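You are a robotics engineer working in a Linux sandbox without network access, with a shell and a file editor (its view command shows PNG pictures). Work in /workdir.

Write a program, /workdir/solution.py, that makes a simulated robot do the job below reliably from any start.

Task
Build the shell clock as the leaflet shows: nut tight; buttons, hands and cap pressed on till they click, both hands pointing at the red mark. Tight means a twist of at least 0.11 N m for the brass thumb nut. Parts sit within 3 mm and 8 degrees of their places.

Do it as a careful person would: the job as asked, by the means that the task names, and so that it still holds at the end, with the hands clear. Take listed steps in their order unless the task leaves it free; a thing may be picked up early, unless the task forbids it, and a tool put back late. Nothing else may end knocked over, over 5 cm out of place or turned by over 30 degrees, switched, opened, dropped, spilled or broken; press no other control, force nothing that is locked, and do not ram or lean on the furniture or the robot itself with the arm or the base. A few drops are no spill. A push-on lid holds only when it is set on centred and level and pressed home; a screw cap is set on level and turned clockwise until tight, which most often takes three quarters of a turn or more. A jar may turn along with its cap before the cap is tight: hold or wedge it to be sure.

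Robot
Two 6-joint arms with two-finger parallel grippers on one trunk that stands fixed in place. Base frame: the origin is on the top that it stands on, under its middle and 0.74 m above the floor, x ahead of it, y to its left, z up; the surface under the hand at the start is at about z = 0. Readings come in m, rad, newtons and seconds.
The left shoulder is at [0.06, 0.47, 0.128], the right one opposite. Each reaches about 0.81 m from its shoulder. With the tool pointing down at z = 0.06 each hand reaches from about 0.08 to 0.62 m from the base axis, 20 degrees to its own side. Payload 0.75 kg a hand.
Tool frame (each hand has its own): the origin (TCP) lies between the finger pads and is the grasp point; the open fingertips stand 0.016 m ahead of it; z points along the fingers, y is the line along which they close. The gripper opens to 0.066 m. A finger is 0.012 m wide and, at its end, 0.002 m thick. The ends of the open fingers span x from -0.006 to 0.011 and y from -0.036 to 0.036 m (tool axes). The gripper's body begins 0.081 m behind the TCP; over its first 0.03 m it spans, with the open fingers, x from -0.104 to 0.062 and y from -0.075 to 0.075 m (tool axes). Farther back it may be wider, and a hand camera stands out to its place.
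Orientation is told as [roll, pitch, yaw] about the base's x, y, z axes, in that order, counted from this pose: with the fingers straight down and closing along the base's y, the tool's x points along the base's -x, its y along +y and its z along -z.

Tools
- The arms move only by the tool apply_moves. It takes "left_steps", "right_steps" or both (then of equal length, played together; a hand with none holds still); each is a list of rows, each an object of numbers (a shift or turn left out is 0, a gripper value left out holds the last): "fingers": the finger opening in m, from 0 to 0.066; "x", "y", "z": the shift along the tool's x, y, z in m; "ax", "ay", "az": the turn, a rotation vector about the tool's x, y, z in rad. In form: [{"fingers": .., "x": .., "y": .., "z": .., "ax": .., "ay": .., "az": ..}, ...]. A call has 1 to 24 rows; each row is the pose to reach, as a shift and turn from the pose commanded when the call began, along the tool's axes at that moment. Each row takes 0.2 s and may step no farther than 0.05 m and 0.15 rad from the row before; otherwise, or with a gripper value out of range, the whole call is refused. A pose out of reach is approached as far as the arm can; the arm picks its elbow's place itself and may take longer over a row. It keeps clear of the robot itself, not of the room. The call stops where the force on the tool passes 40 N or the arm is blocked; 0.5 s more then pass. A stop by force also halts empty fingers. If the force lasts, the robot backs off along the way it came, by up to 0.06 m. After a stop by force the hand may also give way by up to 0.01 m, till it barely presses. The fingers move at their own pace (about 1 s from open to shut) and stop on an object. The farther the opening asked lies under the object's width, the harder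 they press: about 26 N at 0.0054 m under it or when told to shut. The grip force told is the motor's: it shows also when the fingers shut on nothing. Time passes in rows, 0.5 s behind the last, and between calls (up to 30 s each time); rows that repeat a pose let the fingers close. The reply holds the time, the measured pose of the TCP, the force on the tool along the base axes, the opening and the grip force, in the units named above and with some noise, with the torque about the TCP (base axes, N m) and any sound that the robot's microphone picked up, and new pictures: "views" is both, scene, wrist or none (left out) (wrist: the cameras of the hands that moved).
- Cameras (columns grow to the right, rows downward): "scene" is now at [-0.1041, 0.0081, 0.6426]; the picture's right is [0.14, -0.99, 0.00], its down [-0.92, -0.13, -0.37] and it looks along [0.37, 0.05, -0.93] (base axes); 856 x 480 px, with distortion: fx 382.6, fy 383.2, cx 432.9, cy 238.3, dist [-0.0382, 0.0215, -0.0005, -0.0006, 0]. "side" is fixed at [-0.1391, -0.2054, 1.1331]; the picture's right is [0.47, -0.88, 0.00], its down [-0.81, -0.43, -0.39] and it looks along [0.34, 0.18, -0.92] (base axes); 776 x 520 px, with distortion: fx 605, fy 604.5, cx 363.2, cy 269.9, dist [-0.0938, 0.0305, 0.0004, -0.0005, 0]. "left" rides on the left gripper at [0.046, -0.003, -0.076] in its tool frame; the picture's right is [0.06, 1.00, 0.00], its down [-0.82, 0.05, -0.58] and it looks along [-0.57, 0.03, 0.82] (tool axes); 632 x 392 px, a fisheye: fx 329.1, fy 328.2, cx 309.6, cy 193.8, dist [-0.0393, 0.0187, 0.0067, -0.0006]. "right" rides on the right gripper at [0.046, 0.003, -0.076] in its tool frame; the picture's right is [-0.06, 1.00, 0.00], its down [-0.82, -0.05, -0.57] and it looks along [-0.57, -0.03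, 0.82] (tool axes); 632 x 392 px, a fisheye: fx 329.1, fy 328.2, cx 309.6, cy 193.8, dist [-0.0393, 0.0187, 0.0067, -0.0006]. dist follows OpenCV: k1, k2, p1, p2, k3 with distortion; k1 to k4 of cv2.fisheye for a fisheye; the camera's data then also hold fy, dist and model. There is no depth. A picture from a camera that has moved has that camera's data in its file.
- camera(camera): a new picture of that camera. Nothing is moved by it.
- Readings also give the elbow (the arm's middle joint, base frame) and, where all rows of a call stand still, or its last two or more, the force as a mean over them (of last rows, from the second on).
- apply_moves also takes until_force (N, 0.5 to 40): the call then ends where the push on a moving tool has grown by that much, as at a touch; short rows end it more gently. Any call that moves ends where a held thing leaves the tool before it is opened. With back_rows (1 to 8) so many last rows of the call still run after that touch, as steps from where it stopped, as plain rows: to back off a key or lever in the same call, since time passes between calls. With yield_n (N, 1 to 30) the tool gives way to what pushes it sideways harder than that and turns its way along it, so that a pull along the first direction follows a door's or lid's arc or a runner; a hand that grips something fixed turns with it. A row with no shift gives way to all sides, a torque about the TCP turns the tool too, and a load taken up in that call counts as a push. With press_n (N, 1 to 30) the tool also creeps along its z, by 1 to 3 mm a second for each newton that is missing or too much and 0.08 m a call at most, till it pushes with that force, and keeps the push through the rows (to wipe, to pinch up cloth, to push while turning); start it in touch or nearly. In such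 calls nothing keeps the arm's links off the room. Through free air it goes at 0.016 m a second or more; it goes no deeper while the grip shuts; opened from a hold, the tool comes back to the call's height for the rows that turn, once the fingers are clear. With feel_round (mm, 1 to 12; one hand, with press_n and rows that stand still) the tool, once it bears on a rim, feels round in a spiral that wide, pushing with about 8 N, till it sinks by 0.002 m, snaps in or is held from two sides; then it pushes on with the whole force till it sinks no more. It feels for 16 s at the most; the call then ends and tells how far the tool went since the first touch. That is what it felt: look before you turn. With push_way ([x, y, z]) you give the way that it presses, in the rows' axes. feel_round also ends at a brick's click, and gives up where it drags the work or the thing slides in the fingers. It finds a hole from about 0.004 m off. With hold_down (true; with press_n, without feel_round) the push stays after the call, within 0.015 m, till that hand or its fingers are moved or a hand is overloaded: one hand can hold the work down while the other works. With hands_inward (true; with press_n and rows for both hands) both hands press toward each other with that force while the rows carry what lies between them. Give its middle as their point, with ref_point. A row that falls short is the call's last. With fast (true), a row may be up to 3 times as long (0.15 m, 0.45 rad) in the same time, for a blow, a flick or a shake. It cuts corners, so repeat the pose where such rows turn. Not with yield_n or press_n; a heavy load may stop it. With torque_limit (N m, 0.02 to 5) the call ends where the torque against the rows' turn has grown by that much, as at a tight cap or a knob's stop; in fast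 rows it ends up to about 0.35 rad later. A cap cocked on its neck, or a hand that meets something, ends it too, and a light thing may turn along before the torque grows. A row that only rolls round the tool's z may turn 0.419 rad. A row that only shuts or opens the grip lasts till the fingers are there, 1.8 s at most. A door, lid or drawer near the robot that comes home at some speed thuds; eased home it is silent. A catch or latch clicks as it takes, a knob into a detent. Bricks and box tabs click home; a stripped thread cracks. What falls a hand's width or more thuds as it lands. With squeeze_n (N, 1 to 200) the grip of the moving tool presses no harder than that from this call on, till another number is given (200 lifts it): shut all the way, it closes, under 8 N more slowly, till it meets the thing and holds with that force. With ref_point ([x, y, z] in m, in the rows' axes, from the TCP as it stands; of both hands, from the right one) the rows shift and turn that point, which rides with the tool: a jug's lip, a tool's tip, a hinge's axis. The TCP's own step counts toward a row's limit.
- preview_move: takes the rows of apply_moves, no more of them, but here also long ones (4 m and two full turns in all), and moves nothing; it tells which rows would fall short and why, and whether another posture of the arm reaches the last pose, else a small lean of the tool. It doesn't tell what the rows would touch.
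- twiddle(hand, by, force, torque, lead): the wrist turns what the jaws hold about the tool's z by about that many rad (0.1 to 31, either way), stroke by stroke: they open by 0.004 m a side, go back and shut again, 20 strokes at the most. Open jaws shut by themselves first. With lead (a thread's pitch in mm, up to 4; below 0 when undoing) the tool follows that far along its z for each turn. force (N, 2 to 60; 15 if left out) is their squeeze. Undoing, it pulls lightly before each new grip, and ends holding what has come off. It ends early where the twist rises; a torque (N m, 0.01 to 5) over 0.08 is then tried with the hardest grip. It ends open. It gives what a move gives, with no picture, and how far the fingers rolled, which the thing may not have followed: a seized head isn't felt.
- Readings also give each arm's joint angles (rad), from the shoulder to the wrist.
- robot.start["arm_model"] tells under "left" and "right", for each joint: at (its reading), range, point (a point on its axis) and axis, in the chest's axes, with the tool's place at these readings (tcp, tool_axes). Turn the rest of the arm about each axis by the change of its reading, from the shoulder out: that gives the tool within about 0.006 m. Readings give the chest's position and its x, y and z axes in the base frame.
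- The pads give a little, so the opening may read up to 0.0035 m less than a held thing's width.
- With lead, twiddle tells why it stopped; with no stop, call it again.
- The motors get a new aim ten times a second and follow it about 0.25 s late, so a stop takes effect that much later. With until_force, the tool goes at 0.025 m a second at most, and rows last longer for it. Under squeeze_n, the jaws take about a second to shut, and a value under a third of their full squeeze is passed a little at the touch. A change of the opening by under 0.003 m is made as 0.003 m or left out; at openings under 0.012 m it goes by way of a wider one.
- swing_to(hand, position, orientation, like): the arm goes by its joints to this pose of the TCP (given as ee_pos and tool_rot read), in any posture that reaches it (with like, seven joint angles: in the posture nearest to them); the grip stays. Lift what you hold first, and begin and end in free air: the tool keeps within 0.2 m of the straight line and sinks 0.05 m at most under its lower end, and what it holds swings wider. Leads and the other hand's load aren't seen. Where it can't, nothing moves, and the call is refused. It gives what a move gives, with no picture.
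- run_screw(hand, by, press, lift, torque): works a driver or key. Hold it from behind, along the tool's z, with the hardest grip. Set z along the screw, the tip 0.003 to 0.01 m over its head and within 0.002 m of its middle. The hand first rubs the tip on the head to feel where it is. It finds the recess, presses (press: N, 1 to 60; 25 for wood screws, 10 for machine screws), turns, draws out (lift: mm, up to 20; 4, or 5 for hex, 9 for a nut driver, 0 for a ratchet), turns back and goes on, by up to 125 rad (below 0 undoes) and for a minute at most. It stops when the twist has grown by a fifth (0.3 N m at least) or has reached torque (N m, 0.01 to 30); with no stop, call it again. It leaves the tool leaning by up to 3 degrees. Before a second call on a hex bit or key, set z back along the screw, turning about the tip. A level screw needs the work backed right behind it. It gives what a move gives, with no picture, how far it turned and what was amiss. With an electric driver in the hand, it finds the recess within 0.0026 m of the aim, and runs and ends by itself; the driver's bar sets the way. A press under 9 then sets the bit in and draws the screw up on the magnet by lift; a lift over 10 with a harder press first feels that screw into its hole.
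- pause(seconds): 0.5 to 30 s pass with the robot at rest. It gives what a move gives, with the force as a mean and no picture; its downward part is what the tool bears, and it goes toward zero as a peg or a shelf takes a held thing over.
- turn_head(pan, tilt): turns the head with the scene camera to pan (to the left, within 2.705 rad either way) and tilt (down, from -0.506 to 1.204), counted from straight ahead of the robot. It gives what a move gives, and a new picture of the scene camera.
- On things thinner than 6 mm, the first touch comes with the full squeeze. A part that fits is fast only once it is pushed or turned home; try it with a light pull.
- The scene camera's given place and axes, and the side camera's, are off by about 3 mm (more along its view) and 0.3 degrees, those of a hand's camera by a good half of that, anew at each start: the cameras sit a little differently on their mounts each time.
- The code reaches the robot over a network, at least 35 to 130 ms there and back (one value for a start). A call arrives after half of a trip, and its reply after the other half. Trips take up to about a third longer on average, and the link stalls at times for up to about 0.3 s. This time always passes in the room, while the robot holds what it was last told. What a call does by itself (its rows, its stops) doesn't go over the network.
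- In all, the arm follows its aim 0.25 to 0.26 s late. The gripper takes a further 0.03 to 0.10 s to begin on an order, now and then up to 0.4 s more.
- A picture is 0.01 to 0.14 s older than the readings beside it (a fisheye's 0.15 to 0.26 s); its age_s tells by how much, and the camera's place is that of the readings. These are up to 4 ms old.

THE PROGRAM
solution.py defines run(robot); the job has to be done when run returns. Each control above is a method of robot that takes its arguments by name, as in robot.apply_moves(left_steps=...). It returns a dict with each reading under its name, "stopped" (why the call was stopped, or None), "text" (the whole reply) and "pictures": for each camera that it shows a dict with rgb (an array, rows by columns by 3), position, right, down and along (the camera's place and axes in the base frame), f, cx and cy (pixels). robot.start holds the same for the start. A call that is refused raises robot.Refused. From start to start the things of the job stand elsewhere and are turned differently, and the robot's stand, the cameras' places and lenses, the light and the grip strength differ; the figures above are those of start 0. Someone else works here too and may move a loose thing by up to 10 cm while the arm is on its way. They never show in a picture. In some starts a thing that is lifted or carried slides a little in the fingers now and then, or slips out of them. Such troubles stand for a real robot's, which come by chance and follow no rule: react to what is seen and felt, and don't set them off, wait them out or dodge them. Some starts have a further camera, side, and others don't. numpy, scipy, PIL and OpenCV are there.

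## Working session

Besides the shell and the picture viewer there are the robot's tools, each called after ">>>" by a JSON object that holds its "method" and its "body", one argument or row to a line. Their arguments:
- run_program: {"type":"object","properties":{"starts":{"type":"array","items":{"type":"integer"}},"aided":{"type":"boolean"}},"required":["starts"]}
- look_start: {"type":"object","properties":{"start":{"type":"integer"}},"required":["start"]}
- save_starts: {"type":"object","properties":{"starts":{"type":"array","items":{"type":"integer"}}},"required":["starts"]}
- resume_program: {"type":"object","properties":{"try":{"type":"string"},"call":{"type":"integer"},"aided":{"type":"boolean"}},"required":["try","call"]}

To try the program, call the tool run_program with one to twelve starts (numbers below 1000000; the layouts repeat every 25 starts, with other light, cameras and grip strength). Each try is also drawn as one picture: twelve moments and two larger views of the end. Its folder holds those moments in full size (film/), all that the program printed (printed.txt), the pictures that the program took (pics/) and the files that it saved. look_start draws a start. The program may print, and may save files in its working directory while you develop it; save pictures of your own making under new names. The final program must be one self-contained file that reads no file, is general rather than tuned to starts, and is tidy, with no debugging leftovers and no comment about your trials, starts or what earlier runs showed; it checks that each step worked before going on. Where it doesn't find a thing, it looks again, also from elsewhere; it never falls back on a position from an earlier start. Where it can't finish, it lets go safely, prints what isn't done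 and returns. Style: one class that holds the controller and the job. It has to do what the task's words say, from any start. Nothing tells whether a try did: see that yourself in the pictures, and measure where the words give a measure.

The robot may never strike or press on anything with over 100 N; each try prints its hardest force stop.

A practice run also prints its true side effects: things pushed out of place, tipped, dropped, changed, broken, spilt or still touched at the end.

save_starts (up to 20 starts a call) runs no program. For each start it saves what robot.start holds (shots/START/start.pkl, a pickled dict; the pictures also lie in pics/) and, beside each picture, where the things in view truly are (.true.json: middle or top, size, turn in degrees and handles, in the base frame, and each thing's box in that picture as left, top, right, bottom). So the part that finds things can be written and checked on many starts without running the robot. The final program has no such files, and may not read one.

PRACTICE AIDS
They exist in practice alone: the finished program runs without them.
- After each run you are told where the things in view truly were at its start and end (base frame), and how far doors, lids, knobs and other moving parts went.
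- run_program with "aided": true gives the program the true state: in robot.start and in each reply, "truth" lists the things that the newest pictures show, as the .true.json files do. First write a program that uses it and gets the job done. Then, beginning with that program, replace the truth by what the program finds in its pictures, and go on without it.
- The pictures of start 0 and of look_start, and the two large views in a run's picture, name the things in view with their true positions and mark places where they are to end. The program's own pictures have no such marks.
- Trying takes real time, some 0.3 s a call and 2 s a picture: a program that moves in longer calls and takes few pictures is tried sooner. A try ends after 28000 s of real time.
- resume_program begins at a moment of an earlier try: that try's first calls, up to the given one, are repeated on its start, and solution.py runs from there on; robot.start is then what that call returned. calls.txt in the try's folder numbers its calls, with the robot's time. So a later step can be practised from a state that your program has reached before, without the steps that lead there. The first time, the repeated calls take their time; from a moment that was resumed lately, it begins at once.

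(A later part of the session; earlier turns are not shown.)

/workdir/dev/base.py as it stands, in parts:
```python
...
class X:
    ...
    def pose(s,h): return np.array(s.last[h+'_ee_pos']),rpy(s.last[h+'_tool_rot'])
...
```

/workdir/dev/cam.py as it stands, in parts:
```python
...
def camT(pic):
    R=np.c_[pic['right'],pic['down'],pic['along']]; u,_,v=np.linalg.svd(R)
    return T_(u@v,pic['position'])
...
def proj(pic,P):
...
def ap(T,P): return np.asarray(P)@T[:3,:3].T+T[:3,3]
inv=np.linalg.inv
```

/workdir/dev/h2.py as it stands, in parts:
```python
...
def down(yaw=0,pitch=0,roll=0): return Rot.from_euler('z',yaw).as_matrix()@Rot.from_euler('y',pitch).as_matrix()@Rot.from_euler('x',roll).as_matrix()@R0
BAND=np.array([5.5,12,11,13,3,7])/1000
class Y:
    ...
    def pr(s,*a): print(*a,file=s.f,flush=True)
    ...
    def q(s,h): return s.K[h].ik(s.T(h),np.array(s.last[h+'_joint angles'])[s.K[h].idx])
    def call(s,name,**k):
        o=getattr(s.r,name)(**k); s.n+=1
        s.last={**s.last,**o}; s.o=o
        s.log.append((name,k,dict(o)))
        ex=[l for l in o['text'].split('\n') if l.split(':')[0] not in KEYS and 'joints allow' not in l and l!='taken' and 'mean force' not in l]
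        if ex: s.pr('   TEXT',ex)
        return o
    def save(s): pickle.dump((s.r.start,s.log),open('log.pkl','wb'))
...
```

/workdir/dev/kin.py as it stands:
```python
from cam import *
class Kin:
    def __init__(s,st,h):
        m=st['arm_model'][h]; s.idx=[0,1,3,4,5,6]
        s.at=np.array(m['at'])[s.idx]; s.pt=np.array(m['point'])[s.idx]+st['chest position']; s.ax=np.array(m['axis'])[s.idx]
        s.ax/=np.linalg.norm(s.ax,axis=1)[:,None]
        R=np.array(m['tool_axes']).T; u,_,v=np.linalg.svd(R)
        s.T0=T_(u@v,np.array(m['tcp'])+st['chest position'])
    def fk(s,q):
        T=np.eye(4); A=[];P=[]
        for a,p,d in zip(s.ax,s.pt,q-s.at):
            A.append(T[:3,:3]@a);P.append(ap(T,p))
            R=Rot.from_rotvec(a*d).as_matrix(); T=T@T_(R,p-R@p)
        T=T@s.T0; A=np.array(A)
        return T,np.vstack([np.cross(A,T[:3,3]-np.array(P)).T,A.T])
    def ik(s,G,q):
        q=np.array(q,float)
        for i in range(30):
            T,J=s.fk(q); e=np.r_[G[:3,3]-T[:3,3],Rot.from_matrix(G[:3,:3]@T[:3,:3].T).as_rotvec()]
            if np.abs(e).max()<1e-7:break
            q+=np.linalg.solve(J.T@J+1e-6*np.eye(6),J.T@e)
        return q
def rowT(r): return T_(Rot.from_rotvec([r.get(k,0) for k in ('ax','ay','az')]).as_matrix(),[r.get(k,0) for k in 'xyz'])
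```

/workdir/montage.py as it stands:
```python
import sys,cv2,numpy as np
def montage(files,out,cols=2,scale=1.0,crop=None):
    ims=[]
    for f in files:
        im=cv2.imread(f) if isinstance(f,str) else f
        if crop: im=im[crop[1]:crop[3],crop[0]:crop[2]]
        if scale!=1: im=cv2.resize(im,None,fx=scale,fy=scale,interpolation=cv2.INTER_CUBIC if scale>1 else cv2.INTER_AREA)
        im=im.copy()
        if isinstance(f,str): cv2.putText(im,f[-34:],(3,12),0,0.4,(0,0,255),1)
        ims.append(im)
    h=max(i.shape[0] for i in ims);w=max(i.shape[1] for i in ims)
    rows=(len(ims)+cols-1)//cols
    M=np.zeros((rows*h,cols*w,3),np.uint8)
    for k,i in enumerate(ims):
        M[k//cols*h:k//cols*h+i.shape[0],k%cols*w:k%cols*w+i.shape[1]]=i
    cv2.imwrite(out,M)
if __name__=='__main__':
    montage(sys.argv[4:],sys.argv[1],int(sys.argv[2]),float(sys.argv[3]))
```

```bash
cd /workdir; cat > solution.py <<'E'
import sys; sys.path.insert(0,'/workdir/dev')
from h2 import *
def run(robot):
    y=Y(robot); out=[]; t0=time.time()
    C={}
    def play(h,Ts,f=None,**k):
        rows=[]
        for T in Ts:
            D=inv(C[h])@T
            rows.append(dict(zip(('x','y','z','ax','ay','az'),map(float,np.r_[D[:3,3],Rot.from_matrix(D[:3,:3]).as_rotvec()]))))
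            if f is not None: rows[-1]['fingers']=f
        y.call('apply_moves',**{h+'_steps':rows},**k); C[h]=Ts[-1]
    def rec(h,tag):
        K=y.K[h]; q=y.q(h); qc=K.ik(C[h],q); F=np.r_[y.last[h+'_contact_force'],y.last[h+'_wrist_torque']]
        out.append((h,tag,qc,q,F,y.T(h),C[h]))
        y.pr(tag,h,y.last['time'],y.T(h)[:3,3],'e',((y.T(h)[:3,3]-C[h][:3,3])*1000).round(1),'dq',((qc-q)*1000).round(1),'tau',(K.fk(q)[1].T@F).round(2),'F',F[:3],y.last['stopped'])
    def line(h,G,f=None):
        a=C[h]; w=Rot.from_matrix(G[:3,:3]@a[:3,:3].T).as_rotvec(); d=G[:3,3]-a[:3,3]
        n=int(max(1,np.ceil(np.linalg.norm(d)/.045),np.ceil(np.linalg.norm(w)/.14)))
        play(h,[T_(Rot.from_rotvec(w*i/n).as_matrix()@a[:3,:3],a[:3,3]+d*i/n) for i in range(1,n+1)],f)
    def dith(h,G):
        K=y.K[h]; qg=K.ik(G,y.q(h))
        play(h,[K.fk(qg+a*(-1)**i*BAND*[1,1,-1,1,1,1])[0] for i,a in enumerate(np.linspace(2,0.7,6))]+[G,G])
    for h,sg in (('left',1),('right',-1)):
        P=y.T(h)[:3,3].round(2)
        y.call('swing_to',hand=h,position=P.tolist(),orientation=[0,0,0]); C[h]=T_(down(0),P); rec(h,'swing')
        for p,yaw,pit in (((.3,.3,.15),0,0),((.15,.25,.15),-.8,0),((.3,.05,.15),-1,0),((.4,.0,.15),-1,-.3),((.25,-.1,.15),-1.2,-.35),((.4,.3,.15),1,0)):
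            G=T_(down(yaw*sg,pit),np.array(p)*[1,sg,1]); line(h,G); rec(h,'arrive'); dith(h,G); rec(h,'dith')
        line(h,T_(down(0),[.3,.35*sg,.2]))
    h='left'
    for p,z in (((.17,.24),.012),((.30,.10),.042)):
        line(h,T_(down(-1),[*p,.14]),0.)
        G=T_(down(-1),[*p,z+.016]); line(h,T_(down(-1),[*p,z+.03])); line(h,G); rec(h,'touch')
        K=y.K[h]; qg=K.ik(G,y.q(h))
        for dz in (.01,.02,.03,.04):
            play(h,[T_(G[:3,:3],G[:3,3]-[0,0,dz])]*3); rec(h,'dz%.2f'%dz)
        play(h,[T_(G[:3,:3],G[:3,3]-[0,0,.02]),G,G]); rec(h,'back')
        J=K.fk(qg)[1]; kq=np.array([80,80,80,10,10,10.])
        for F in ((0,0,-5),(0,0,-10),(0,0,-15),(0,0,-20),(3,0,-20),(0,3,-20),(-3,0,-20),(0,-3,-20),(0,0,-10),(0,0,0)):
            T=K.fk(qg+J[:3].T@F/kq)[0]
            line(h,T); play(h,[T]*3); rec(h,'F%s'%(F,))
        line(h,T_(down(-1),[*p,.14]))
    pickle.dump(out,open('out.pkl','wb')); y.save(); print(time.time()-t0)
E
```

```text
(no output)
```

>>> {"method": "run_program", "body": {
  "starts": [2,27],
  "aided": true
}}

```text
start 2: the program ran to its end; ended at 121 s after 86 calls; force stops 3, the hardest at 48 N; side effects: none; picture: runs/008_start2/film.png
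truly, at the start (base frame, m): clock face middle [0.296, 0.044, 0.049], turned -90.0 degrees; cork washer middle [0.196, -0.156, 0.022], turned 90.0 degrees; drilled sand dollar middle [0.296, -0.156, 0.024], turned 90.0 degrees; starfish button middle [0.242, 0.401, 0.019], turned -126.0 degrees; scallop button middle [0.414, 0.37, 0.02], turned 141.0 degrees; scallop button middle [0.256, 0.224, 0.02], turned -90.0 degrees; scallop button middle [0.406, 0.261, 0.02], turned 172.0 degrees; cockle button middle [0.336, 0.224, 0.021], turned -90.0 degrees; cockle button middle [0.183, 0.33, 0.021], turned 163.0 degrees; cockle button middle [0.336, 0.294, 0.021], turned -90.0 degrees; cockle button middle [0.411, 0.294, 0.021], turned -90.0 degrees; sea glass button middle [0.082, 0.226, 0.009], turned -148.0 degrees; sea glass button middle [0.341, 0.41, 0.021], turned 45.0 degrees; sea glass button middle [0.258, 0.304, 0.021], turned 50.0 degrees; sea glass button middle [0.184, 0.404, 0.021], turned 92.0 degrees; brass thumb nut middle [0.365, -0.113, 0.016], turned -58.0 degrees
truly, at the end (base frame, m): clock face middle [0.296, 0.044, 0.049], turned -90.0 degrees; cork washer middle [0.196, -0.156, 0.022], turned 90.0 degrees; drilled sand dollar middle [0.296, -0.156, 0.024], turned 90.0 degrees; starfish button middle [0.242, 0.401, 0.019], turned -126.0 degrees; scallop button middle [0.414, 0.37, 0.02], turned 141.0 degrees; scallop button middle [0.256, 0.224, 0.02], turned -90.0 degrees; scallop button middle [0.406, 0.261, 0.02], turned 172.0 degrees; cockle button middle [0.336, 0.224, 0.021], turned -90.0 degrees; cockle button middle [0.183, 0.33, 0.021], turned 163.0 degrees; cockle button middle [0.336, 0.294, 0.021], turned -90.0 degrees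; cockle button middle [0.411, 0.294, 0.021], turned -90.0 degrees; sea glass button middle [0.082, 0.226, 0.009], turned -148.0 degrees; sea glass button middle [0.341, 0.41, 0.021], turned 45.0 degrees; sea glass button middle [0.258, 0.304, 0.021], turned 50.0 degrees; sea glass button middle [0.184, 0.404, 0.021], turned 92.0 degrees; brass thumb nut middle [0.365, -0.113, 0.016], turned -58.0 degrees
205.6940655708313

start 27: the program ran to its end; ended at 118 s after 86 calls; force stops 3, the hardest at 47 N; side effects: none; picture: runs/008_start27/film.png
truly, at the start (base frame, m): clock face middle [0.296, 0.044, 0.049], turned -90.0 degrees; cork washer middle [0.196, -0.156, 0.022], turned 90.0 degrees; drilled sand dollar middle [0.296, -0.156, 0.024], turned 90.0 degrees; starfish button middle [0.242, 0.401, 0.019], turned -126.0 degrees; scallop button middle [0.414, 0.37, 0.02], turned 141.0 degrees; scallop button middle [0.256, 0.224, 0.02], turned -90.0 degrees; scallop button middle [0.406, 0.261, 0.02], turned 172.0 degrees; cockle button middle [0.336, 0.224, 0.021], turned -90.0 degrees; cockle button middle [0.183, 0.33, 0.021], turned 163.0 degrees; cockle button middle [0.336, 0.294, 0.021], turned -90.0 degrees; cockle button middle [0.411, 0.294, 0.021], turned -90.0 degrees; sea glass button middle [0.082, 0.226, 0.009], turned -148.0 degrees; sea glass button middle [0.341, 0.41, 0.021], turned 45.0 degrees; sea glass button middle [0.258, 0.304, 0.021], turned 50.0 degrees; sea glass button middle [0.184, 0.404, 0.021], turned 92.0 degrees; brass thumb nut middle [0.365, -0.113, 0.016], turned -58.0 degrees
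truly, at the end (base frame, m): clock face middle [0.296, 0.044, 0.049], turned -90.0 degrees; cork washer middle [0.196, -0.156, 0.022], turned 90.0 degrees; drilled sand dollar middle [0.296, -0.156, 0.024], turned 90.0 degrees; starfish button middle [0.242, 0.401, 0.019], turned -126.0 degrees; scallop button middle [0.414, 0.37, 0.02], turned 141.0 degrees; scallop button middle [0.256, 0.224, 0.02], turned -90.0 degrees; scallop button middle [0.406, 0.261, 0.02], turned 172.0 degrees; cockle button middle [0.336, 0.224, 0.021], turned -90.0 degrees; cockle button middle [0.183, 0.33, 0.021], turned 163.0 degrees; cockle button middle [0.336, 0.294, 0.021], turned -90.0 degrees; cockle button middle [0.411, 0.294, 0.021], turned -90.0 degrees; sea glass button middle [0.082, 0.226, 0.009], turned -148.0 degrees; sea glass button middle [0.341, 0.41, 0.021], turned 45.0 degrees; sea glass button middle [0.258, 0.304, 0.021], turned 50.0 degrees; sea glass button middle [0.184, 0.404, 0.021], turned 92.0 degrees; brass thumb nut middle [0.365, -0.113, 0.016], turned -58.0 degrees
210.78590154647827
```

```bash
cd /workdir; ls runs; cat runs/*8_start2/log.txt; grep -h -E "swing|dith" runs/*_start27/log.txt
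```

```text
002_start2
004_start2
005_start2
005_start4
006_start2
007_start1
008_start2
008_start27
swing left 0.9 [0.282  0.3908 0.2866] e [ 2.   0.8 -3.4] dq [  7.7 -12.   -2.   -1.9  -0.2   7.3] tau [-0.21 -0.31 -1.81 -0.22 -0.78 -0.04] F [ 4.3 -0.4  4.3] None
arrive left 2.3 [0.3008 0.3013 0.1495] e [ 0.8  1.3 -0.5] dq [ 5.6 -3.   1.4 -0.7 -2.8  9.8] tau [-0.08 -0.5  -0.67 -0.14 -0.1  -0.08] F [0.8 0.1 1.8] None
dith left 4.5 [0.2994 0.3021 0.1438] e [-0.6  2.1 -6.2] dq [  1.2 -14.   -7.3   5.3   0.7   1.8] tau [-0.26 -0.11 -1.31 -0.22 -0.81 -0.04] F [ 3.8 -1.4  0.5] None
arrive left 6.4 [0.1509 0.2504 0.1456] e [ 0.9  0.4 -4.4] dq [  4.1 -13.3  -4.3   0.1   4.6  -6.9] tau [-0.12 -0.25 -1.28  0.02 -0.64  0.08] F [ 1.4 -2.9  1.3] None
dith left 8.6 [0.149  0.2525 0.1466] e [-1.   2.5 -3.4] dq [-1.  -4.8 -7.9  1.3 -2.9 -0.3] tau [-0.09  0.2   0.34 -0.07  0.08  0.03] F [ 0.1  0.4 -0.8] None
arrive left 10.6 [0.2967 0.0507 0.1408] e [-3.3  0.7 -9.2] dq [ -5.8 -16.1  -4.9   1.4  -7.1  -3.9] tau [0.25 1.19 2.51 0.14 1.46 0.04] F [-4.3  6.4 -2.8] None
dith left 12.8 [0.2976 0.0516 0.1352] e [ -2.4   1.6 -14.8] dq [ -3.5 -24.8  -9.7   1.9  -3.7  -3.6] tau [-0.23  0.24  0.15 -0.12 -0.03  0.03] F [ 0.3  0.3 -0.6] None
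arrive left 14.1 [0.395  0.0056 0.1395] e [ -5.    5.6 -10.5] dq [ -1.8   3.1 -34.    1.7  -4.1  -5.6] tau [0.24 1.46 2.87 0.03 2.02 0.04] F [-5.9  7.3 -2.6] None
dith left 16.3 [0.3987 0.0009 0.136 ] e [ -1.3   0.9 -14. ] dq [ -2.5 -16.9 -12.4   5.    3.5  -5.3] tau [ 0.51 -0.77 -1.    0.2  -0.53 -0.01] F [ 0.9 -2.7  1.5] None
arrive left 17.9 [ 0.2494 -0.0963  0.1372] e [ -0.6   3.7 -12.8] dq [  3.4 -10.6 -16.8  -7.6  -4.2  12.6] tau [-0.56  1.27  2.63 -0.19  1.97 -0.05] F [-2.1  9.5 -2.3] None
dith left 20.2 [ 0.2504 -0.0975  0.1291] e [  0.4   2.5 -20.9] dq [  0.4 -25.4 -15.9   4.8   2.   -0.9] tau [-0.12  0.22 -0.32 -0.1  -0.44 -0.06] F [ 1.  -2.1 -0.4] None
arrive left 24.0 [0.3975 0.3001 0.1418] e [-2.5  0.1 -8.2] dq [ -4.3 -16.5  -6.8   3.1  -3.5   4.9] tau [-0.02  0.28 -0.39 -0.12 -0.46 -0.12] F [ 2.  -0.6 -0.8] None
dith left 26.2 [0.3977 0.2995 0.1415] e [-2.3 -0.5 -8.5] dq [ -4.2 -16.4  -7.9   0.5   0.2  -4.3] tau [-0.06  0.13 -0.25 -0.06 -0.33  0.06] F [ 1.  -0.5 -0.6] None
swing right 29.4 [ 0.3914 -0.4697  0.1927] e [ 1.4  0.3 -7.3] dq [  0.2 -24.3   2.4  -1.9  -4.2   5.4] tau [ 0.24 -0.08 -1.67  0.06 -1.04 -0.04] F [5.4 0.6 1.4] None
arrive right 31.0 [ 0.3002 -0.301   0.149 ] e [ 0.2 -1.  -1. ] dq [ 5.6 -5.2  1.8 -3.6 -5.2  8.6] tau [ 0.17 -0.58 -0.83  0.03 -0.12 -0.06] F [0.5 0.8 2.2] None
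dith right 33.2 [ 0.299  -0.3008  0.1446] e [-1.  -0.8 -5.4] dq [  0.6 -12.9  -5.7  -0.6   0.5  -1.1] tau [ 0.04 -0.   -0.03  0.04 -0.05  0.05] F [-0.1  0.3 -0.1] None
arrive right 35.1 [ 0.1501 -0.2509  0.1468] e [ 0.1 -0.9 -3.2] dq [  2.4 -10.7  -2.3  -0.8  -1.8  -9.3] tau [ 0.2  -0.18 -1.54  0.29 -0.91  0.1 ] F [0.5 4.5 0.9] None
dith right 37.3 [ 0.1496 -0.252   0.1458] e [-0.4 -2.  -4.2] dq [-2.6 -9.1 -7.1  5.1 -0.9 -2.9] tau [-0.01  0.02 -0.67 -0.04 -0.45  0.  ] F [0.9 2.1 0.1] None
arrive right 39.1 [ 0.2972 -0.0546  0.1389] e [ -2.8  -4.6 -11.1] dq [ -0.9  -4.8 -29.6   1.3   6.3  -7.9] tau [-0.24  0.36  2.05 -0.07  1.54  0.08] F [-3.5 -6.8 -0.9] None
dith right 41.4 [ 0.2987 -0.0516  0.1373] e [ -1.3  -1.6 -12.7] dq [ -0.1 -16.6 -15.7  -1.4   6.4  -1. ] tau [-0.21 -0.14 -0.01 -0.03  0.    0.02] F [ 0.1 -0.6  0.1] None
arrive right 42.6 [ 0.3975 -0.0023  0.1363] e [ -2.5  -2.3 -13.7] dq [ -3.2 -20.8  -2.    6.3 -16.9  -7.3] tau [0.32 0.68 2.31 0.15 1.91 0.05] F [-5.9 -7.1 -1.2] None
dith right 44.8 [ 0.3982 -0.0019  0.129 ] e [ -1.8  -1.9 -21. ] dq [ -2.2 -29.8  -9.8   4.9  -5.2  -0.9] tau [-0.05  0.74  0.81 -0.05  0.37 -0.02] F [-1.  -1.6 -1.4] None
arrive right 46.5 [0.2483 0.096  0.1377] e [ -1.7  -4.  -12.3] dq [  0.8  -2.7 -30.4  -4.4   6.2   9.1] tau [ 0.39  1.18  2.64  0.1   1.99 -0.1 ] F [-3.6 -9.3 -2.2] None
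dith right 48.7 [0.2506 0.0983 0.133 ] e [  0.6  -1.7 -17. ] dq [  0.3 -19.9 -14.9   5.    5.5  -2.9] tau [-0.12 -0.47 -1.71 -0.14 -1.42 -0.02] F [2.6 7.2 1. ] None
arrive right 52.5 [ 0.3994 -0.2987  0.1396] e [ -0.6   1.3 -10.4] dq [ -6.2 -23.   -5.6   4.8   6.1   6.6] tau [ 0.11  0.01 -1.43 -0.07 -1.04 -0.08] F [4.4 2.3 0. ] None
dith right 54.7 [ 0.3983 -0.3016  0.141 ] e [-1.7 -1.6 -9. ] dq [  1.2 -18.1  -7.5   1.1  -2.5   3.9] tau [-0.04  0.05 -0.35 -0.06 -0.34  0.01] F [ 1.2  0.5 -0.3] None
touch left 61.4 [0.1714 0.2395 0.0287] e [ 1.4 -0.5  0.7] dq [ 4.6 -4.2  8.  -0.8 -8.8  2.1] tau [-0.09 -0.38 -0.32 -0.09  0.03 -0.02] F [0.4 0.2 1.6] None
   TEXT ['stops so far: 1, the hardest at 44 N', 'stopped in row 3 (left hand): the force on the tool passed its limit at 44 N (the readings are from after the stop); the commanded pose is now the measured one']
dz0.01 left 62.6 [0.1704 0.2377 0.0276] e [ 0.4 -2.3  9.6] dq [ -2.9  23.5  16.7   0.9 -35.2   0.5] tau [ 0.12 -0.1  -0.71  0.11 -0.37  0.01] F [ 0.4 -2.  -0.3] stopped in row 3 (left hand): the force on the tool passed its limit at 44 N (the readings are from after the stop); the commanded pose is now the measured one
   TEXT ['stops so far: 1, the hardest at 44 N']
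dz0.02 left 63.8 [0.1711 0.237  0.0273] e [ 1.1 -3.  19.3] dq [ -0.5  52.2  28.2  -1.1 -71.2  -1.7] tau [ 0.17 -6.84 -2.86  0.05  2.4  -0.01] F [-4.5  8.  32.5] None
   TEXT ['stops so far: 2, the hardest at 48 N', 'stopped in row 2 (left hand): the force on the tool passed its limit at 48 N (the readings are from after the stop); the commanded pose is now the measured one']
dz0.03 left 64.8 [0.1712 0.237  0.0274] e [ 1.2 -3.  29.4] dq [   0.5   84.2   38.    -2.3 -111.9    0.1] tau [-0.26 -0.71 -0.83 -0.16 -0.04 -0.02] F [ 1.3 -0.2  2.9] stopped in row 2 (left hand): the force on the tool passed its limit at 48 N (the readings are from after the stop); the commanded pose is now the measured one
   TEXT ['stops so far: 2, the hardest at 48 N']
dz0.04 left 66.0 [0.1722 0.2349 0.0276] e [ 2.2 -5.1 39.6] dq [   0.7  118.7   45.5   -2.7 -139.8    1.6] tau [-0.21 -6.5  -2.78 -0.09  2.1   0.03] F [-3.1  8.1 30.3] None
   TEXT ['stops so far: 2, the hardest at 48 N']
back left 67.2 [0.1688 0.2414 0.0528] e [-1.2  1.4 24.8] dq [   0.6   63.9   36.9   -3.9 -109.5    0.9] tau [0.15 0.92 1.23 0.09 0.18 0.01] F [-1.1  0.8 -3.5] None
   TEXT ['stops so far: 2, the hardest at 48 N']
   TEXT ['stops so far: 2, the hardest at 48 N']
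F(0, 0, -5) left 69.3 [0.1683 0.2424 0.0523] e [ 1.4 -4.1 31.2] dq [   1.    79.    49.4   -4.7 -112.4    1.7] tau [-0.09 -0.13  0.21 -0.01  0.19  0.02] F [-0.2  1.1  0.7] None
   TEXT ['stops so far: 2, the hardest at 48 N']
   TEXT ['stops so far: 2, the hardest at 48 N']
F(0, 0, -10) left 71.3 [0.1664 0.2484 0.0466] e [ 2.7 -4.8 32.2] dq [   0.8   88.    46.1    1.1 -108.2    2.1] tau [-0.13 -0.47 -0.84 -0.09 -0.17 -0.04] F [ 1.2 -0.9  1.8] None
   TEXT ['stops so far: 2, the hardest at 48 N']
   TEXT ['stops so far: 2, the hardest at 48 N']
F(0, 0, -15) left 73.4 [0.163  0.2554 0.0399] e [ 2.6 -4.7 31.9] dq [   0.5   90.2   44.5    1.2 -111.4    2. ] tau [-0.18 -0.65 -1.07 -0.15 -0.24 -0.04] F [ 1.5 -1.   2.3] None
   TEXT ['stops so far: 2, the hardest at 48 N']
   TEXT ['stops so far: 2, the hardest at 48 N']
F(0, 0, -20) left 75.5 [0.1597 0.262  0.0338] e [ 2.6 -5.1 31.8] dq [   0.7   92.1   44.6    0.2 -114.9    3. ] tau [ 0.13 -0.5  -0.92  0.03 -0.23 -0.06] F [ 0.4 -1.5  1.7] None
   TEXT ['stops so far: 2, the hardest at 48 N']
   TEXT ['stops so far: 2, the hardest at 48 N']
F(3, 0, -20) left 77.5 [0.1671 0.2602 0.0324] e [-0.4 -2.9 29.4] dq [  -3.1   87.4   36.7   -9.3 -112.6    8. ] tau [-0.01 -0.04  0.54  0.05  0.42  0.03] F [-0.9  1.6  1.1] None
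   TEXT ['stops so far: 2, the hardest at 48 N']
   TEXT ['stops so far: 2, the hardest at 48 N']
F(0, 3, -20) left 79.7 [0.1566 0.2789 0.0307] e [ 3.5 -5.1 30. ] dq [   1.4   88.4   43.4    2.1 -111.2    4.3] tau [ 0.13 -0.28 -0.08 -0.04  0.11 -0.09] F [-0.4  0.4  1.4] None
   TEXT ['stops so far: 2, the hardest at 48 N']
   TEXT ['stops so far: 2, the hardest at 48 N']
F(-3, 0, -20) left 81.7 [0.1492 0.2694 0.03  ] e [ 2.7 -1.6 28.7] dq [   9.5   88.1   35.1    1.1 -111.1    3.4] tau [-0.1   0.24  0.74 -0.26  0.37 -0.08] F [ 0.1  1.9 -0.1] None
   TEXT ['stops so far: 2, the hardest at 48 N']
   TEXT ['stops so far: 2, the hardest at 48 N']
F(0, -3, -20) left 83.8 [0.1604 0.2501 0.0318] e [-0.7 -0.1 27.5] dq [   0.3   81.6   33.    -3.1 -114.4   -5.7] tau [-0.24  0.58  1.11 -0.12  0.4   0.01] F [ 0.1  2.1 -1.5] None
   TEXT ['stops so far: 2, the hardest at 48 N']
   TEXT ['stops so far: 2, the hardest at 48 N']
F(0, 0, -10) left 85.8 [0.1622 0.2535 0.0392] e [-1.5  0.3 24.8] dq [  -4.    69.6   32.9   -1.6 -106.7   -4.8] tau [ 0.13  0.9   0.54  0.17 -0.23  0.05] F [-0.3 -1.1 -4.1] None
   TEXT ['stops so far: 2, the hardest at 48 N']
   TEXT ['stops so far: 2, the hardest at 48 N']
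F(0, 0, 0) left 87.9 [0.1681 0.2409 0.0519] e [-1.9  0.9 23.9] dq [  -4.3   61.1   36.1   -1.4 -106.2   -4.5] tau [-0.24  0.82  0.84 -0.07  0.1   0.07] F [ 0.5  0.5 -2.9] None
   TEXT ['stops so far: 2, the hardest at 48 N']
   TEXT ['stops so far: 2, the hardest at 48 N']
   TEXT ['stops so far: 2, the hardest at 48 N']
   TEXT ['stops so far: 2, the hardest at 48 N']
touch left 92.6 [0.3016 0.094  0.0924] e [ 1.6 -6.  34.4] dq [ -3.   34.7  68.3  -3.2 -86.   -3.9] tau [ 0.28 -0.95 -1.09  0.06 -0.32  0.03] F [ 0.4 -1.9  2.1] None
   TEXT ['stops so far: 2, the hardest at 48 N']
dz0.01 left 93.8 [0.302  0.0943 0.0822] e [ 2.  -5.7 34.2] dq [ -1.8  37.5  63.8  -3.2 -84.4  -2.7] tau [ 0.41 -0.76 -0.69  0.14 -0.1  -0.01] F [-0.3 -1.2  1.8] None
   TEXT ['stops so far: 2, the hardest at 48 N']
dz0.02 left 95.0 [0.3017 0.0945 0.0716] e [ 1.7 -5.5 33.6] dq [ -2.2  40.7  57.3  -3.3 -81.   -2.9] tau [-0.09 -0.65 -0.93 -0.06 -0.31  0.03] F [ 1.2 -1.6  1.4] None
   TEXT ['stops so far: 2, the hardest at 48 N']
dz0.03 left 96.3 [0.3015 0.095  0.0619] e [ 1.5 -5.  33.9] dq [ -1.9  45.5  51.4  -3.3 -79.9  -2.5] tau [ 0.04 -0.95 -0.74 -0.02 -0.1   0.01] F [ 0.2 -0.5  2.1] None
   TEXT ['stops so far: 2, the hardest at 48 N']
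dz0.04 left 97.5 [0.3019 0.0946 0.0573] e [ 1.9 -5.4 39.3] dq [ -1.7  55.3  55.8  -3.4 -92.1  -2.2] tau [ 0.07 -6.   -3.46  0.01  0.35  0.01] F [-0.4  0.3 14.2] None
   TEXT ['stops so far: 2, the hardest at 48 N']
back left 98.7 [0.2973 0.1011 0.0758] e [-2.7  1.1 17.8] dq [ -2.   17.7  36.   -4.3 -74.7  -2.5] tau [ 0.23  1.21  0.76  0.11 -0.06  0.06] F [-0.6 -0.3 -2.9] None
   TEXT ['stops so far: 2, the hardest at 48 N']
   TEXT ['stops so far: 2, the hardest at 48 N']
F(0, 0, -5) left 100.8 [0.2965 0.1023 0.0745] e [ 0.7 -4.2 33.1] dq [ -1.6  42.5  52.6  -5.3 -80.6  -1.8] tau [ 0.16 -0.66  0.06  0.01  0.34  0.03] F [-1.3  1.2  1.7] None
   TEXT ['stops so far: 2, the hardest at 48 N']
   TEXT ['stops so far: 2, the hardest at 48 N']
F(0, 0, -10) left 102.9 [0.2925 0.1083 0.058 ] e [ 1.3 -5.3 32.6] dq [ -0.9  43.7  50.5  -7.4 -78.2  -0.4] tau [ 0.13 -0.97 -0.66  0.14 -0.06  0.04] F [-0.2 -0.4  2.1] None
   TEXT ['stops so far: 2, the hardest at 48 N']
   TEXT ['stops so far: 2, the hardest at 48 N']
F(0, 0, -15) left 105.0 [0.2926 0.1088 0.057 ] e [  6.3 -12.4  47.2] dq [  0.8  69.8  66.2  -9.4 -77.5   2. ] tau [-0.17 -7.97 -5.94 -0.05 -0.54  0.03] F [ 2.5 -3.3 17.9] None
   TEXT ['stops so far: 2, the hardest at 48 N']
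   TEXT ['stops so far: 2, the hardest at 48 N']
F(0, 0, -20) left 107.0 [0.2926 0.1088 0.0569] e [ 11.6 -20.5  62.1] dq [  0.8  97.2  83.1  -9.4 -77.2   2. ] tau [  0.65 -15.23 -11.25   0.38  -1.02   0.03] F [ 2.7 -7.1 34.1] None
   TEXT ['stops so far: 2, the hardest at 48 N']
   TEXT ['stops so far: 2, the hardest at 48 N']
F(3, 0, -20) left 109.1 [0.2924 0.1086 0.057 ] e [ -5.2 -20.7  61.1] dq [ -23.7   98.9   71.9  -32.1 -103.3    1.3] tau [  2.32 -15.64  -8.81   1.2    1.13   0.07] F [-5.7 -1.5 37.3] None
   TEXT ['stops so far: 2, the hardest at 48 N']
   TEXT ['stops so far: 2, the hardest at 48 N']
F(0, 3, -20) left 111.2 [0.289  0.1177 0.0571] e [  8.  -28.2  63.1] dq [-16.8 103.2  85.  -10.3 -62.2   2. ] tau [  1.11 -14.7  -12.12   0.32  -1.84  -0.08] F [  4.3 -11.1  32.4] None
   TEXT ['stops so far: 2, the hardest at 48 N']
   TEXT ['stops so far: 2, the hardest at 48 N']
F(-3, 0, -20) left 113.3 [0.2893 0.1182 0.0569] e [ 24.9 -11.1  62.6] dq [ 28.6 103.5  78.9  17.7 -77.6   0.6] tau [ -2.79 -15.96 -11.62  -1.2   -0.69  -0.01] F [ 9.7 -2.6 36.7] None
   TEXT ['stops so far: 3, the hardest at 48 N', 'stopped in row 1 (left hand): the force on the tool passed its limit at 47 N (the readings are from after the stop); the commanded pose is now the measured one']
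   TEXT ['stops so far: 3, the hardest at 48 N']
F(0, -3, -20) left 115.7 [0.2883 0.1182 0.0577] e [ 7.3  5.5 61.2] dq [  22.7  103.9   58.6   -0.3 -159.1    2.2] tau [-0.29  0.35  1.35 -0.2   0.78 -0.01] F [-1.6  3.8 -0.2] None
   TEXT ['stops so far: 3, the hardest at 48 N']
   TEXT ['stops so far: 3, the hardest at 48 N']
F(0, 0, -10) left 117.7 [0.2967 0.1213 0.078 ] e [ 5.5  7.7 52.6] dq [  23.1   73.6   72.6   -4.7 -165.2    1.3] tau [ 0.14  1.01  0.58  0.14 -0.11  0.03] F [-0.3 -0.3 -2.5] None
   TEXT ['stops so far: 3, the hardest at 48 N']
   TEXT ['stops so far: 3, the hardest at 48 N']
F(0, 0, 0) left 119.8 [0.3063 0.1079 0.1105] e [ 6.3  7.9 52.5] dq [  23.7   58.7   94.4   -4.  -172.1    1.7] tau [ 0.15  0.72 -0.4   0.11 -0.62  0.02] F [ 1.5 -2.9 -1.7] None
   TEXT ['stops so far: 3, the hardest at 48 N']
swing left 0.8 [0.3319 0.4677 0.2855] e [ 1.9 -2.3 -4.5] dq [ -9.8 -17.    0.4   1.8  -4.3  -9.4] tau [ 0.06 -0.33 -1.63  0.15 -0.74  0.09] F [ 4.  -0.6  3.7] None
dith left 4.6 [0.2975 0.3015 0.1443] e [-2.5  1.5 -5.7] dq [ -1.9  -8.1 -11.7   1.8   1.4  -0.4] tau [ 0.12  0.12 -0.    0.09 -0.14 -0.06] F [ 0.2 -0.4 -0.6] None
dith left 8.6 [0.1492 0.2535 0.1459] e [-0.8  3.5 -4.1] dq [  0.5  -4.4 -10.7   2.5  -3.1  -1.1] tau [ 0.25 -0.15 -0.03  0.18  0.02  0.01] F [-1.2  0.   0.3] None
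dith left 12.6 [0.2999 0.0509 0.1403] e [-0.1  0.9 -9.7] dq [  1.2 -16.2  -6.3  -1.    1.5   3.3] tau [-0.37 -0.01 -0.69 -0.07 -0.54  0.02] F [ 2.1 -2.2  0.2] None
dith left 16.0 [0.4006 0.0041 0.1283] e [  0.6   4.1 -21.7] dq [  2.8 -29.8 -11.7   6.9  -5.1  -0.5] tau [-0.06  1.04  0.66 -0.08  0.09 -0.05] F [ 0.   0.3 -1.9] None
dith left 19.8 [ 0.249  -0.0969  0.1315] e [ -1.    3.1 -18.5] dq [ -0.4 -23.9  -9.8   1.2  -9.4  -2.2] tau [ 0.09  1.85  2.48 -0.02  1.53 -0.03] F [-2.4  6.8 -3.2] None
dith left 26.0 [0.3982 0.2998 0.1415] e [-1.8 -0.2 -8.5] dq [ -2.9 -17.4  -6.6   0.6  -0.1  -1. ] tau [ 0.37 -0.32 -0.82  0.15 -0.34  0.  ] F [ 1.4 -1.8  1.1] None
swing right 29.0 [ 0.3913 -0.4697  0.1926] e [ 1.3  0.3 -7.4] dq [  0.2 -22.7   0.3  -1.9  -1.7   5.4] tau [ 0.09  0.1  -1.54  0.06 -1.05 -0.03] F [5.5 0.2 0.9] None
dith right 32.8 [ 0.2998 -0.3008  0.1448] e [-0.2 -0.8 -5.2] dq [  2.3 -13.9  -4.   -0.7   1.2   2.6] tau [-0.27  0.06 -0.65 -0.2  -0.38 -0.03] F [2.5 0.5 0.2] None
dith right 36.8 [ 0.1494 -0.2524  0.1455] e [-0.6 -2.4 -4.5] dq [  1.4  -5.  -11.5   0.1   3.5  -1.6] tau [ 0.03  0.08 -0.48 -0.03 -0.3   0.02] F [0.5 1.8 0.1] None
dith right 40.9 [ 0.2979 -0.0504  0.1362] e [ -2.1  -0.4 -13.8] dq [ -3.5 -22.7  -9.6   0.3   2.2  -5.5] tau [ 0.37 -0.05 -0.64  0.24 -0.5   0.06] F [0.5 2.7 0.2] None
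dith right 44.3 [ 0.398  -0.0033  0.1335] e [ -2.   -3.3 -16.5] dq [ -0.  -17.  -18.3   1.8  -2.6   2. ] tau [0.32 1.34 1.7  0.13 0.98 0.  ] F [-2.9 -3.1 -2.3] None
dith right 48.1 [0.2494 0.0973 0.1332] e [ -0.6  -2.7 -16.8] dq [ -1.3 -19.9 -12.8   5.4  -3.7  -2.5] tau [ 0.75  0.56  0.96  0.29  0.72 -0.02] F [-2.1 -2.5 -0.8] None
dith right 54.1 [ 0.3973 -0.3016  0.141 ] e [-2.7 -1.6 -9. ] dq [ -1.  -15.1 -11.4   3.1  -1.3   0.2] tau [-0.02  0.78  1.04 -0.08  0.34 -0.03] F [-1.3 -0.8 -2. ] None
```

```bash
cd /workdir
cd dev; cat > v1.py <<'E'
from cam import *
import json,sys
sys.path.insert(0,'..')
from montage import montage
def top(pic,z,x0=-.08,x1=.62,y0=-.52,y1=.56,res=.002):
    X,Y=np.meshgrid(np.arange(x0,x1,res),np.arange(y0,y1,res),indexing='ij')
    uv=proj(pic,ap(inv(camT(pic)),np.dstack([X,Y,X*0+z]))).astype(np.float32)
    return cv2.remap(pic['rgb'],uv[...,0],uv[...,1],cv2.INTER_LINEAR),X,Y
if __name__=='__main__':
    ims=[]
    for s in (0,7,8,13,14,16,17,20,24):
        st=pickle.load(open(f'../shots/{s}/start.pkl','rb')); pic=st['pictures']['scene']
        im,X,Y=top(pic,.02)
        a=im[(X>.2)&(X<.42)&(abs(Y)<.33)].astype(float); a=a[(a[:,2]>a[:,0])&(a[:,2]<1.45*a[:,0])]
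        m=np.median(a,0); print(s,m,pic['position'],st['head pan, tilt'])
        ims.append(np.clip(im*([125,135,148]/m),0,255).astype(np.uint8)[::-1,::-1,::-1].copy())
    montage(ims,'../view/a.png',3)
E
python v1.py
```

```text
0 [173. 181. 193.] [-0.1041  0.0081  0.6426] [0.145, 1.192]
7 [151. 165. 171.] [-0.0982 -0.0061  0.6472] [-0.098, 1.115]
8 [132. 136. 135.] [-0.1016  0.0123  0.6452] [0.206, 1.148]
13 [159. 171. 178.] [-0.0996 -0.0176  0.648 ] [-0.283, 1.103]
14 [130. 136. 132.] [-0.0918 -0.025   0.6583] [-0.351, 0.951]
16 [198. 250. 247.] [-0.0983 -0.0167  0.6489] [-0.264, 1.089]
17 [179. 196. 213.] [-0.0943  0.0018  0.6507] [0.028, 1.061]
20 [178. 191. 192.] [-0.0988 -0.0142  0.6479] [-0.229, 1.105]
24 [120. 133. 141.] [-0.0899  0.0098  0.656 ] [0.14, 0.983]
```

View /workdir/view/a.png

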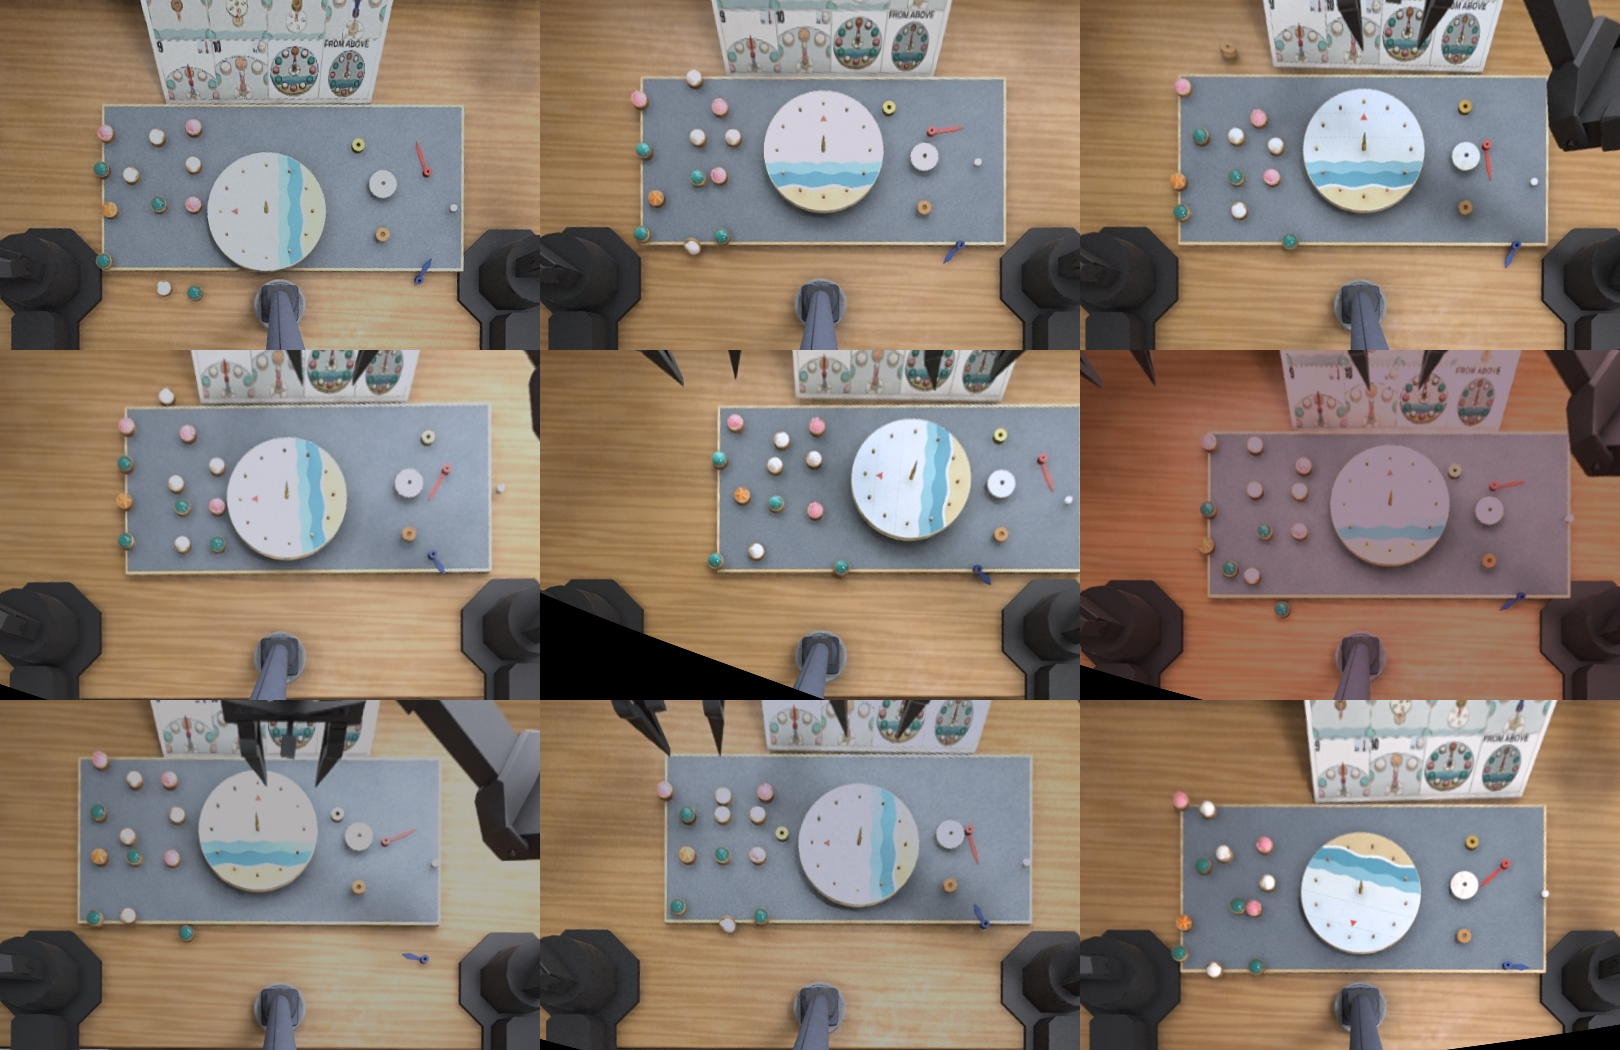

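```bash
cd /workdir; python montage.py view/a.png 3 0.75 shots/16/pics/000_{scene,left,right}.png shots/17/pics/000_{scene,left,right}.png shots/20/pics/000_{scene,left,right}.png; cd dev; cat > v2.py <<'E'
from v1 import *
import os
for s in sorted(map(int,os.listdir('../shots'))):
    st=pickle.load(open(f'../shots/{s}/start.pkl','rb')); pic=st['pictures']['scene']
    th=json.load(open(f'../shots/{s}/pics/000_scene.true.json'))['things']
    def col(c,r0,r1):
        a=np.arange(16)*np.pi/8; P=np.array([[c[0]+r*np.cos(t),c[1]+r*np.sin(t),c[2]] for r in np.linspace(r0,r1,3) for t in a])
        uv=np.int32(proj(pic,ap(inv(camT(pic)),P)).round()); return pic['rgb'][uv[:,1],uv[:,0]].astype(float)
    g=lambda n,r0,r1:np.median(np.vstack([col(np.r_[t['centre'][:2],t['foot_top_z'][1]-.002],r0,r1) for t in th if n in t['name']]),0).astype(int)
    f=[t for t in th if 'face' in t['name']][0]
    print(s,'mat',np.median(col(np.r_[f['centre'][:2],.012],.135,.145),0).astype(int),*[x for n,a,b in (('scallop',0,.008),('cockle',0,.008),('glass',0,.008),('starfish',0,.006),('washer',.007,.011),('nut',.006,.009)) for x in (n[:4],g(n,a,b))])
E
python v2.py
```

```text
0 mat [166 169 180] scal [253 195 212] cock [255 255 253] glas [ 76 152 146] star [249 166  84] wash [253 205 152] nut [255 251 169]
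1 mat [146 155 153] scal [253 185 186] cock [255 254 236] glas [ 77 147 130] star [255 170  87] wash [217 170 117] nut [196 166  97]
2 mat [123 131 137] scal [237 159 167] cock [229 220 206] glas [ 54 114 106] star [229 136  65] wash [145 112  89] nut [103 100  97]
3 mat [146 149 147] scal [253 196 189] cock [255 255 242] glas [120 170 150] star [245 182 114] wash [169 152 115] nut [187 180 153]
4 mat [130 134 131] scal [255 178 179] cock [255 255 244] glas [ 86 144 128] star [252 165  84] wash [214 162 108] nut [246 208 124]
5 mat [130 142 148] scal [241 181 192] cock [240 238 229] glas [ 70 138 129] star [230 155  83] wash [140 111  86] nut [144 133 101]
6 mat [136 151 153] scal [255 212 217] cock [255 255 250] glas [ 87 154 140] star [247 170  86] wash [188 150 106] nut [254 252 170]
7 mat [145 158 163] scal [252 181 189] cock [241 238 222] glas [ 71 145 134] star [250 166  88] wash [169 140 107] nut [112 106  83]
8 mat [130 133 132] scal [227 160 157] cock [222 212 190] glas [ 64 122 108] star [192 124  69] wash [106  82  69] nut [126 126  92]
9 mat [139 148 156] scal [250 185 195] cock [255 255 254] glas [ 93 151 147] star [250 165  93] wash [194 152 116] nut [216 203 158]
10 mat [105 115 117] scal [208 139 149] cock [212 209 203] glas [ 62 139 127] star [205 130  61] wash [146 113  75] nut [200 188 126]
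11 mat [149 157 160] scal [255 202 212] cock [255 252 248] glas [ 94 178 166] star [255 177 101] wash [231 182 128] nut [211 202 144]
12 mat [157 162 157] scal [255 203 197] cock [255 255 253] glas [124 201 181] star [241 162  84] wash [187 154 117] nut [228 219 173]
13 mat [158 166 167] scal [255 215 228] cock [255 255 254] glas [102 161 153] star [253 186 113] wash [219 178 131] nut [184 183 152]
14 mat [120 127 121] scal [236 162 158] cock [229 222 199] glas [ 70 140 123] star [225 135  60] wash [168 133  94] nut [133 128 100]
15 mat [160 157 151] scal [254 182 182] cock [255 254 244] glas [ 76 145 123] star [249 162  75] wash [169 121  78] nut [241 197 113]
16 mat [190 188 182] scal [255 237 232] cock [255 255 251] glas [105 180 159] star [255 200 110] wash [252 181 121] nut [255 254 201]
17 mat [161 176 192] scal [253 206 224] cock [254 255 255] glas [ 80 157 153] star [252 182 104] wash [251 215 167] nut [254 255 252]
18 mat [157 169 170] scal [252 184 180] cock [255 255 253] glas [ 77 155 140] star [255 202 123] wash [239 191 132] nut [200 193 157]
19 mat [114 129 141] scal [235 163 182] cock [238 241 239] glas [ 63 145 142] star [217 134  59] wash [187 150 109] nut [231 210 131]
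20 mat [174 185 186] scal [255 231 235] cock [254 255 252] glas [ 92 180 167] star [254 220 150] wash [225 178 121] nut [255 254 187]
21 mat [141 151 152] scal [255 188 190] cock [255 254 253] glas [ 89 156 145] star [255 186 110] wash [213 170 126] nut [228 208 147]
22 mat [177 190 196] scal [255 245 251] cock [255 255 254] glas [ 86 178 166] star [255 228 151] wash [218 173 117] nut [189 175 133]
23 mat [155 160 159] scal [255 216 215] cock [255 255 251] glas [137 206 192] star [255 191 115] wash [247 191 131] nut [255 255 180]
24 mat [110 120 125] scal [222 144 157] cock [232 232 224] glas [ 51 110 104] star [221 130  58] wash [191 150 106] nut [178 152  90]
25 mat [145 150 153] scal [253 175 187] cock [255 255 251] glas [ 68 137 127] star [255 174 105] wash [228 177 125] nut [244 240 172]
26 mat [143 160 169] scal [251 203 214] cock [255 255 253] glas [ 92 171 163] star [242 181 112] wash [214 180 126] nut [131 134 110]
27 mat [146 151 147] scal [255 198 198] cock [255 255 250] glas [117 190 172] star [255 185 108] wash [239 184 121] nut [253 240 156]
28 mat [128 138 149] scal [246 197 210] cock [247 248 248] glas [118 173 174] star [243 175 113] wash [210 168 138] nut [214 206 175]
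33 mat [118 128 129] scal [230 166 174] cock [234 240 233] glas [ 93 173 163] star [230 150  77] wash [157 123  83] nut [205 196 129]
38 mat [136 143 140] scal [228 178 181] cock [239 240 232] glas [108 150 138] star [240 183 117] wash [203 170 123] nut [219 218 160]
39 mat [149 152 149] scal [255 186 188] cock [255 255 252] glas [ 83 157 140] star [255 179  88] wash [249 190 132] nut [255 251 165]
58 mat [133 150 159] scal [237 172 186] cock [251 253 251] glas [ 65 140 132] star [230 146  69] wash [184 148 110] nut [239 236 184]
108 mat [125 149 161] scal [233 189 209] cock [232 250 248] glas [ 64 153 151] star [231 167  92] wash [133 118  92] nut [101 106  66]
1003 mat [126 126 125] scal [237 152 157] cock [242 232 222] glas [ 95 162 148] star [233 139  67] wash [199 144 101] nut [238 205 133]
1008 mat [169 167 166] scal [253 200 205] cock [255 254 252] glas [ 93 181 165] star [255 188 110] wash [216 155 102] nut [255 232 149]
```

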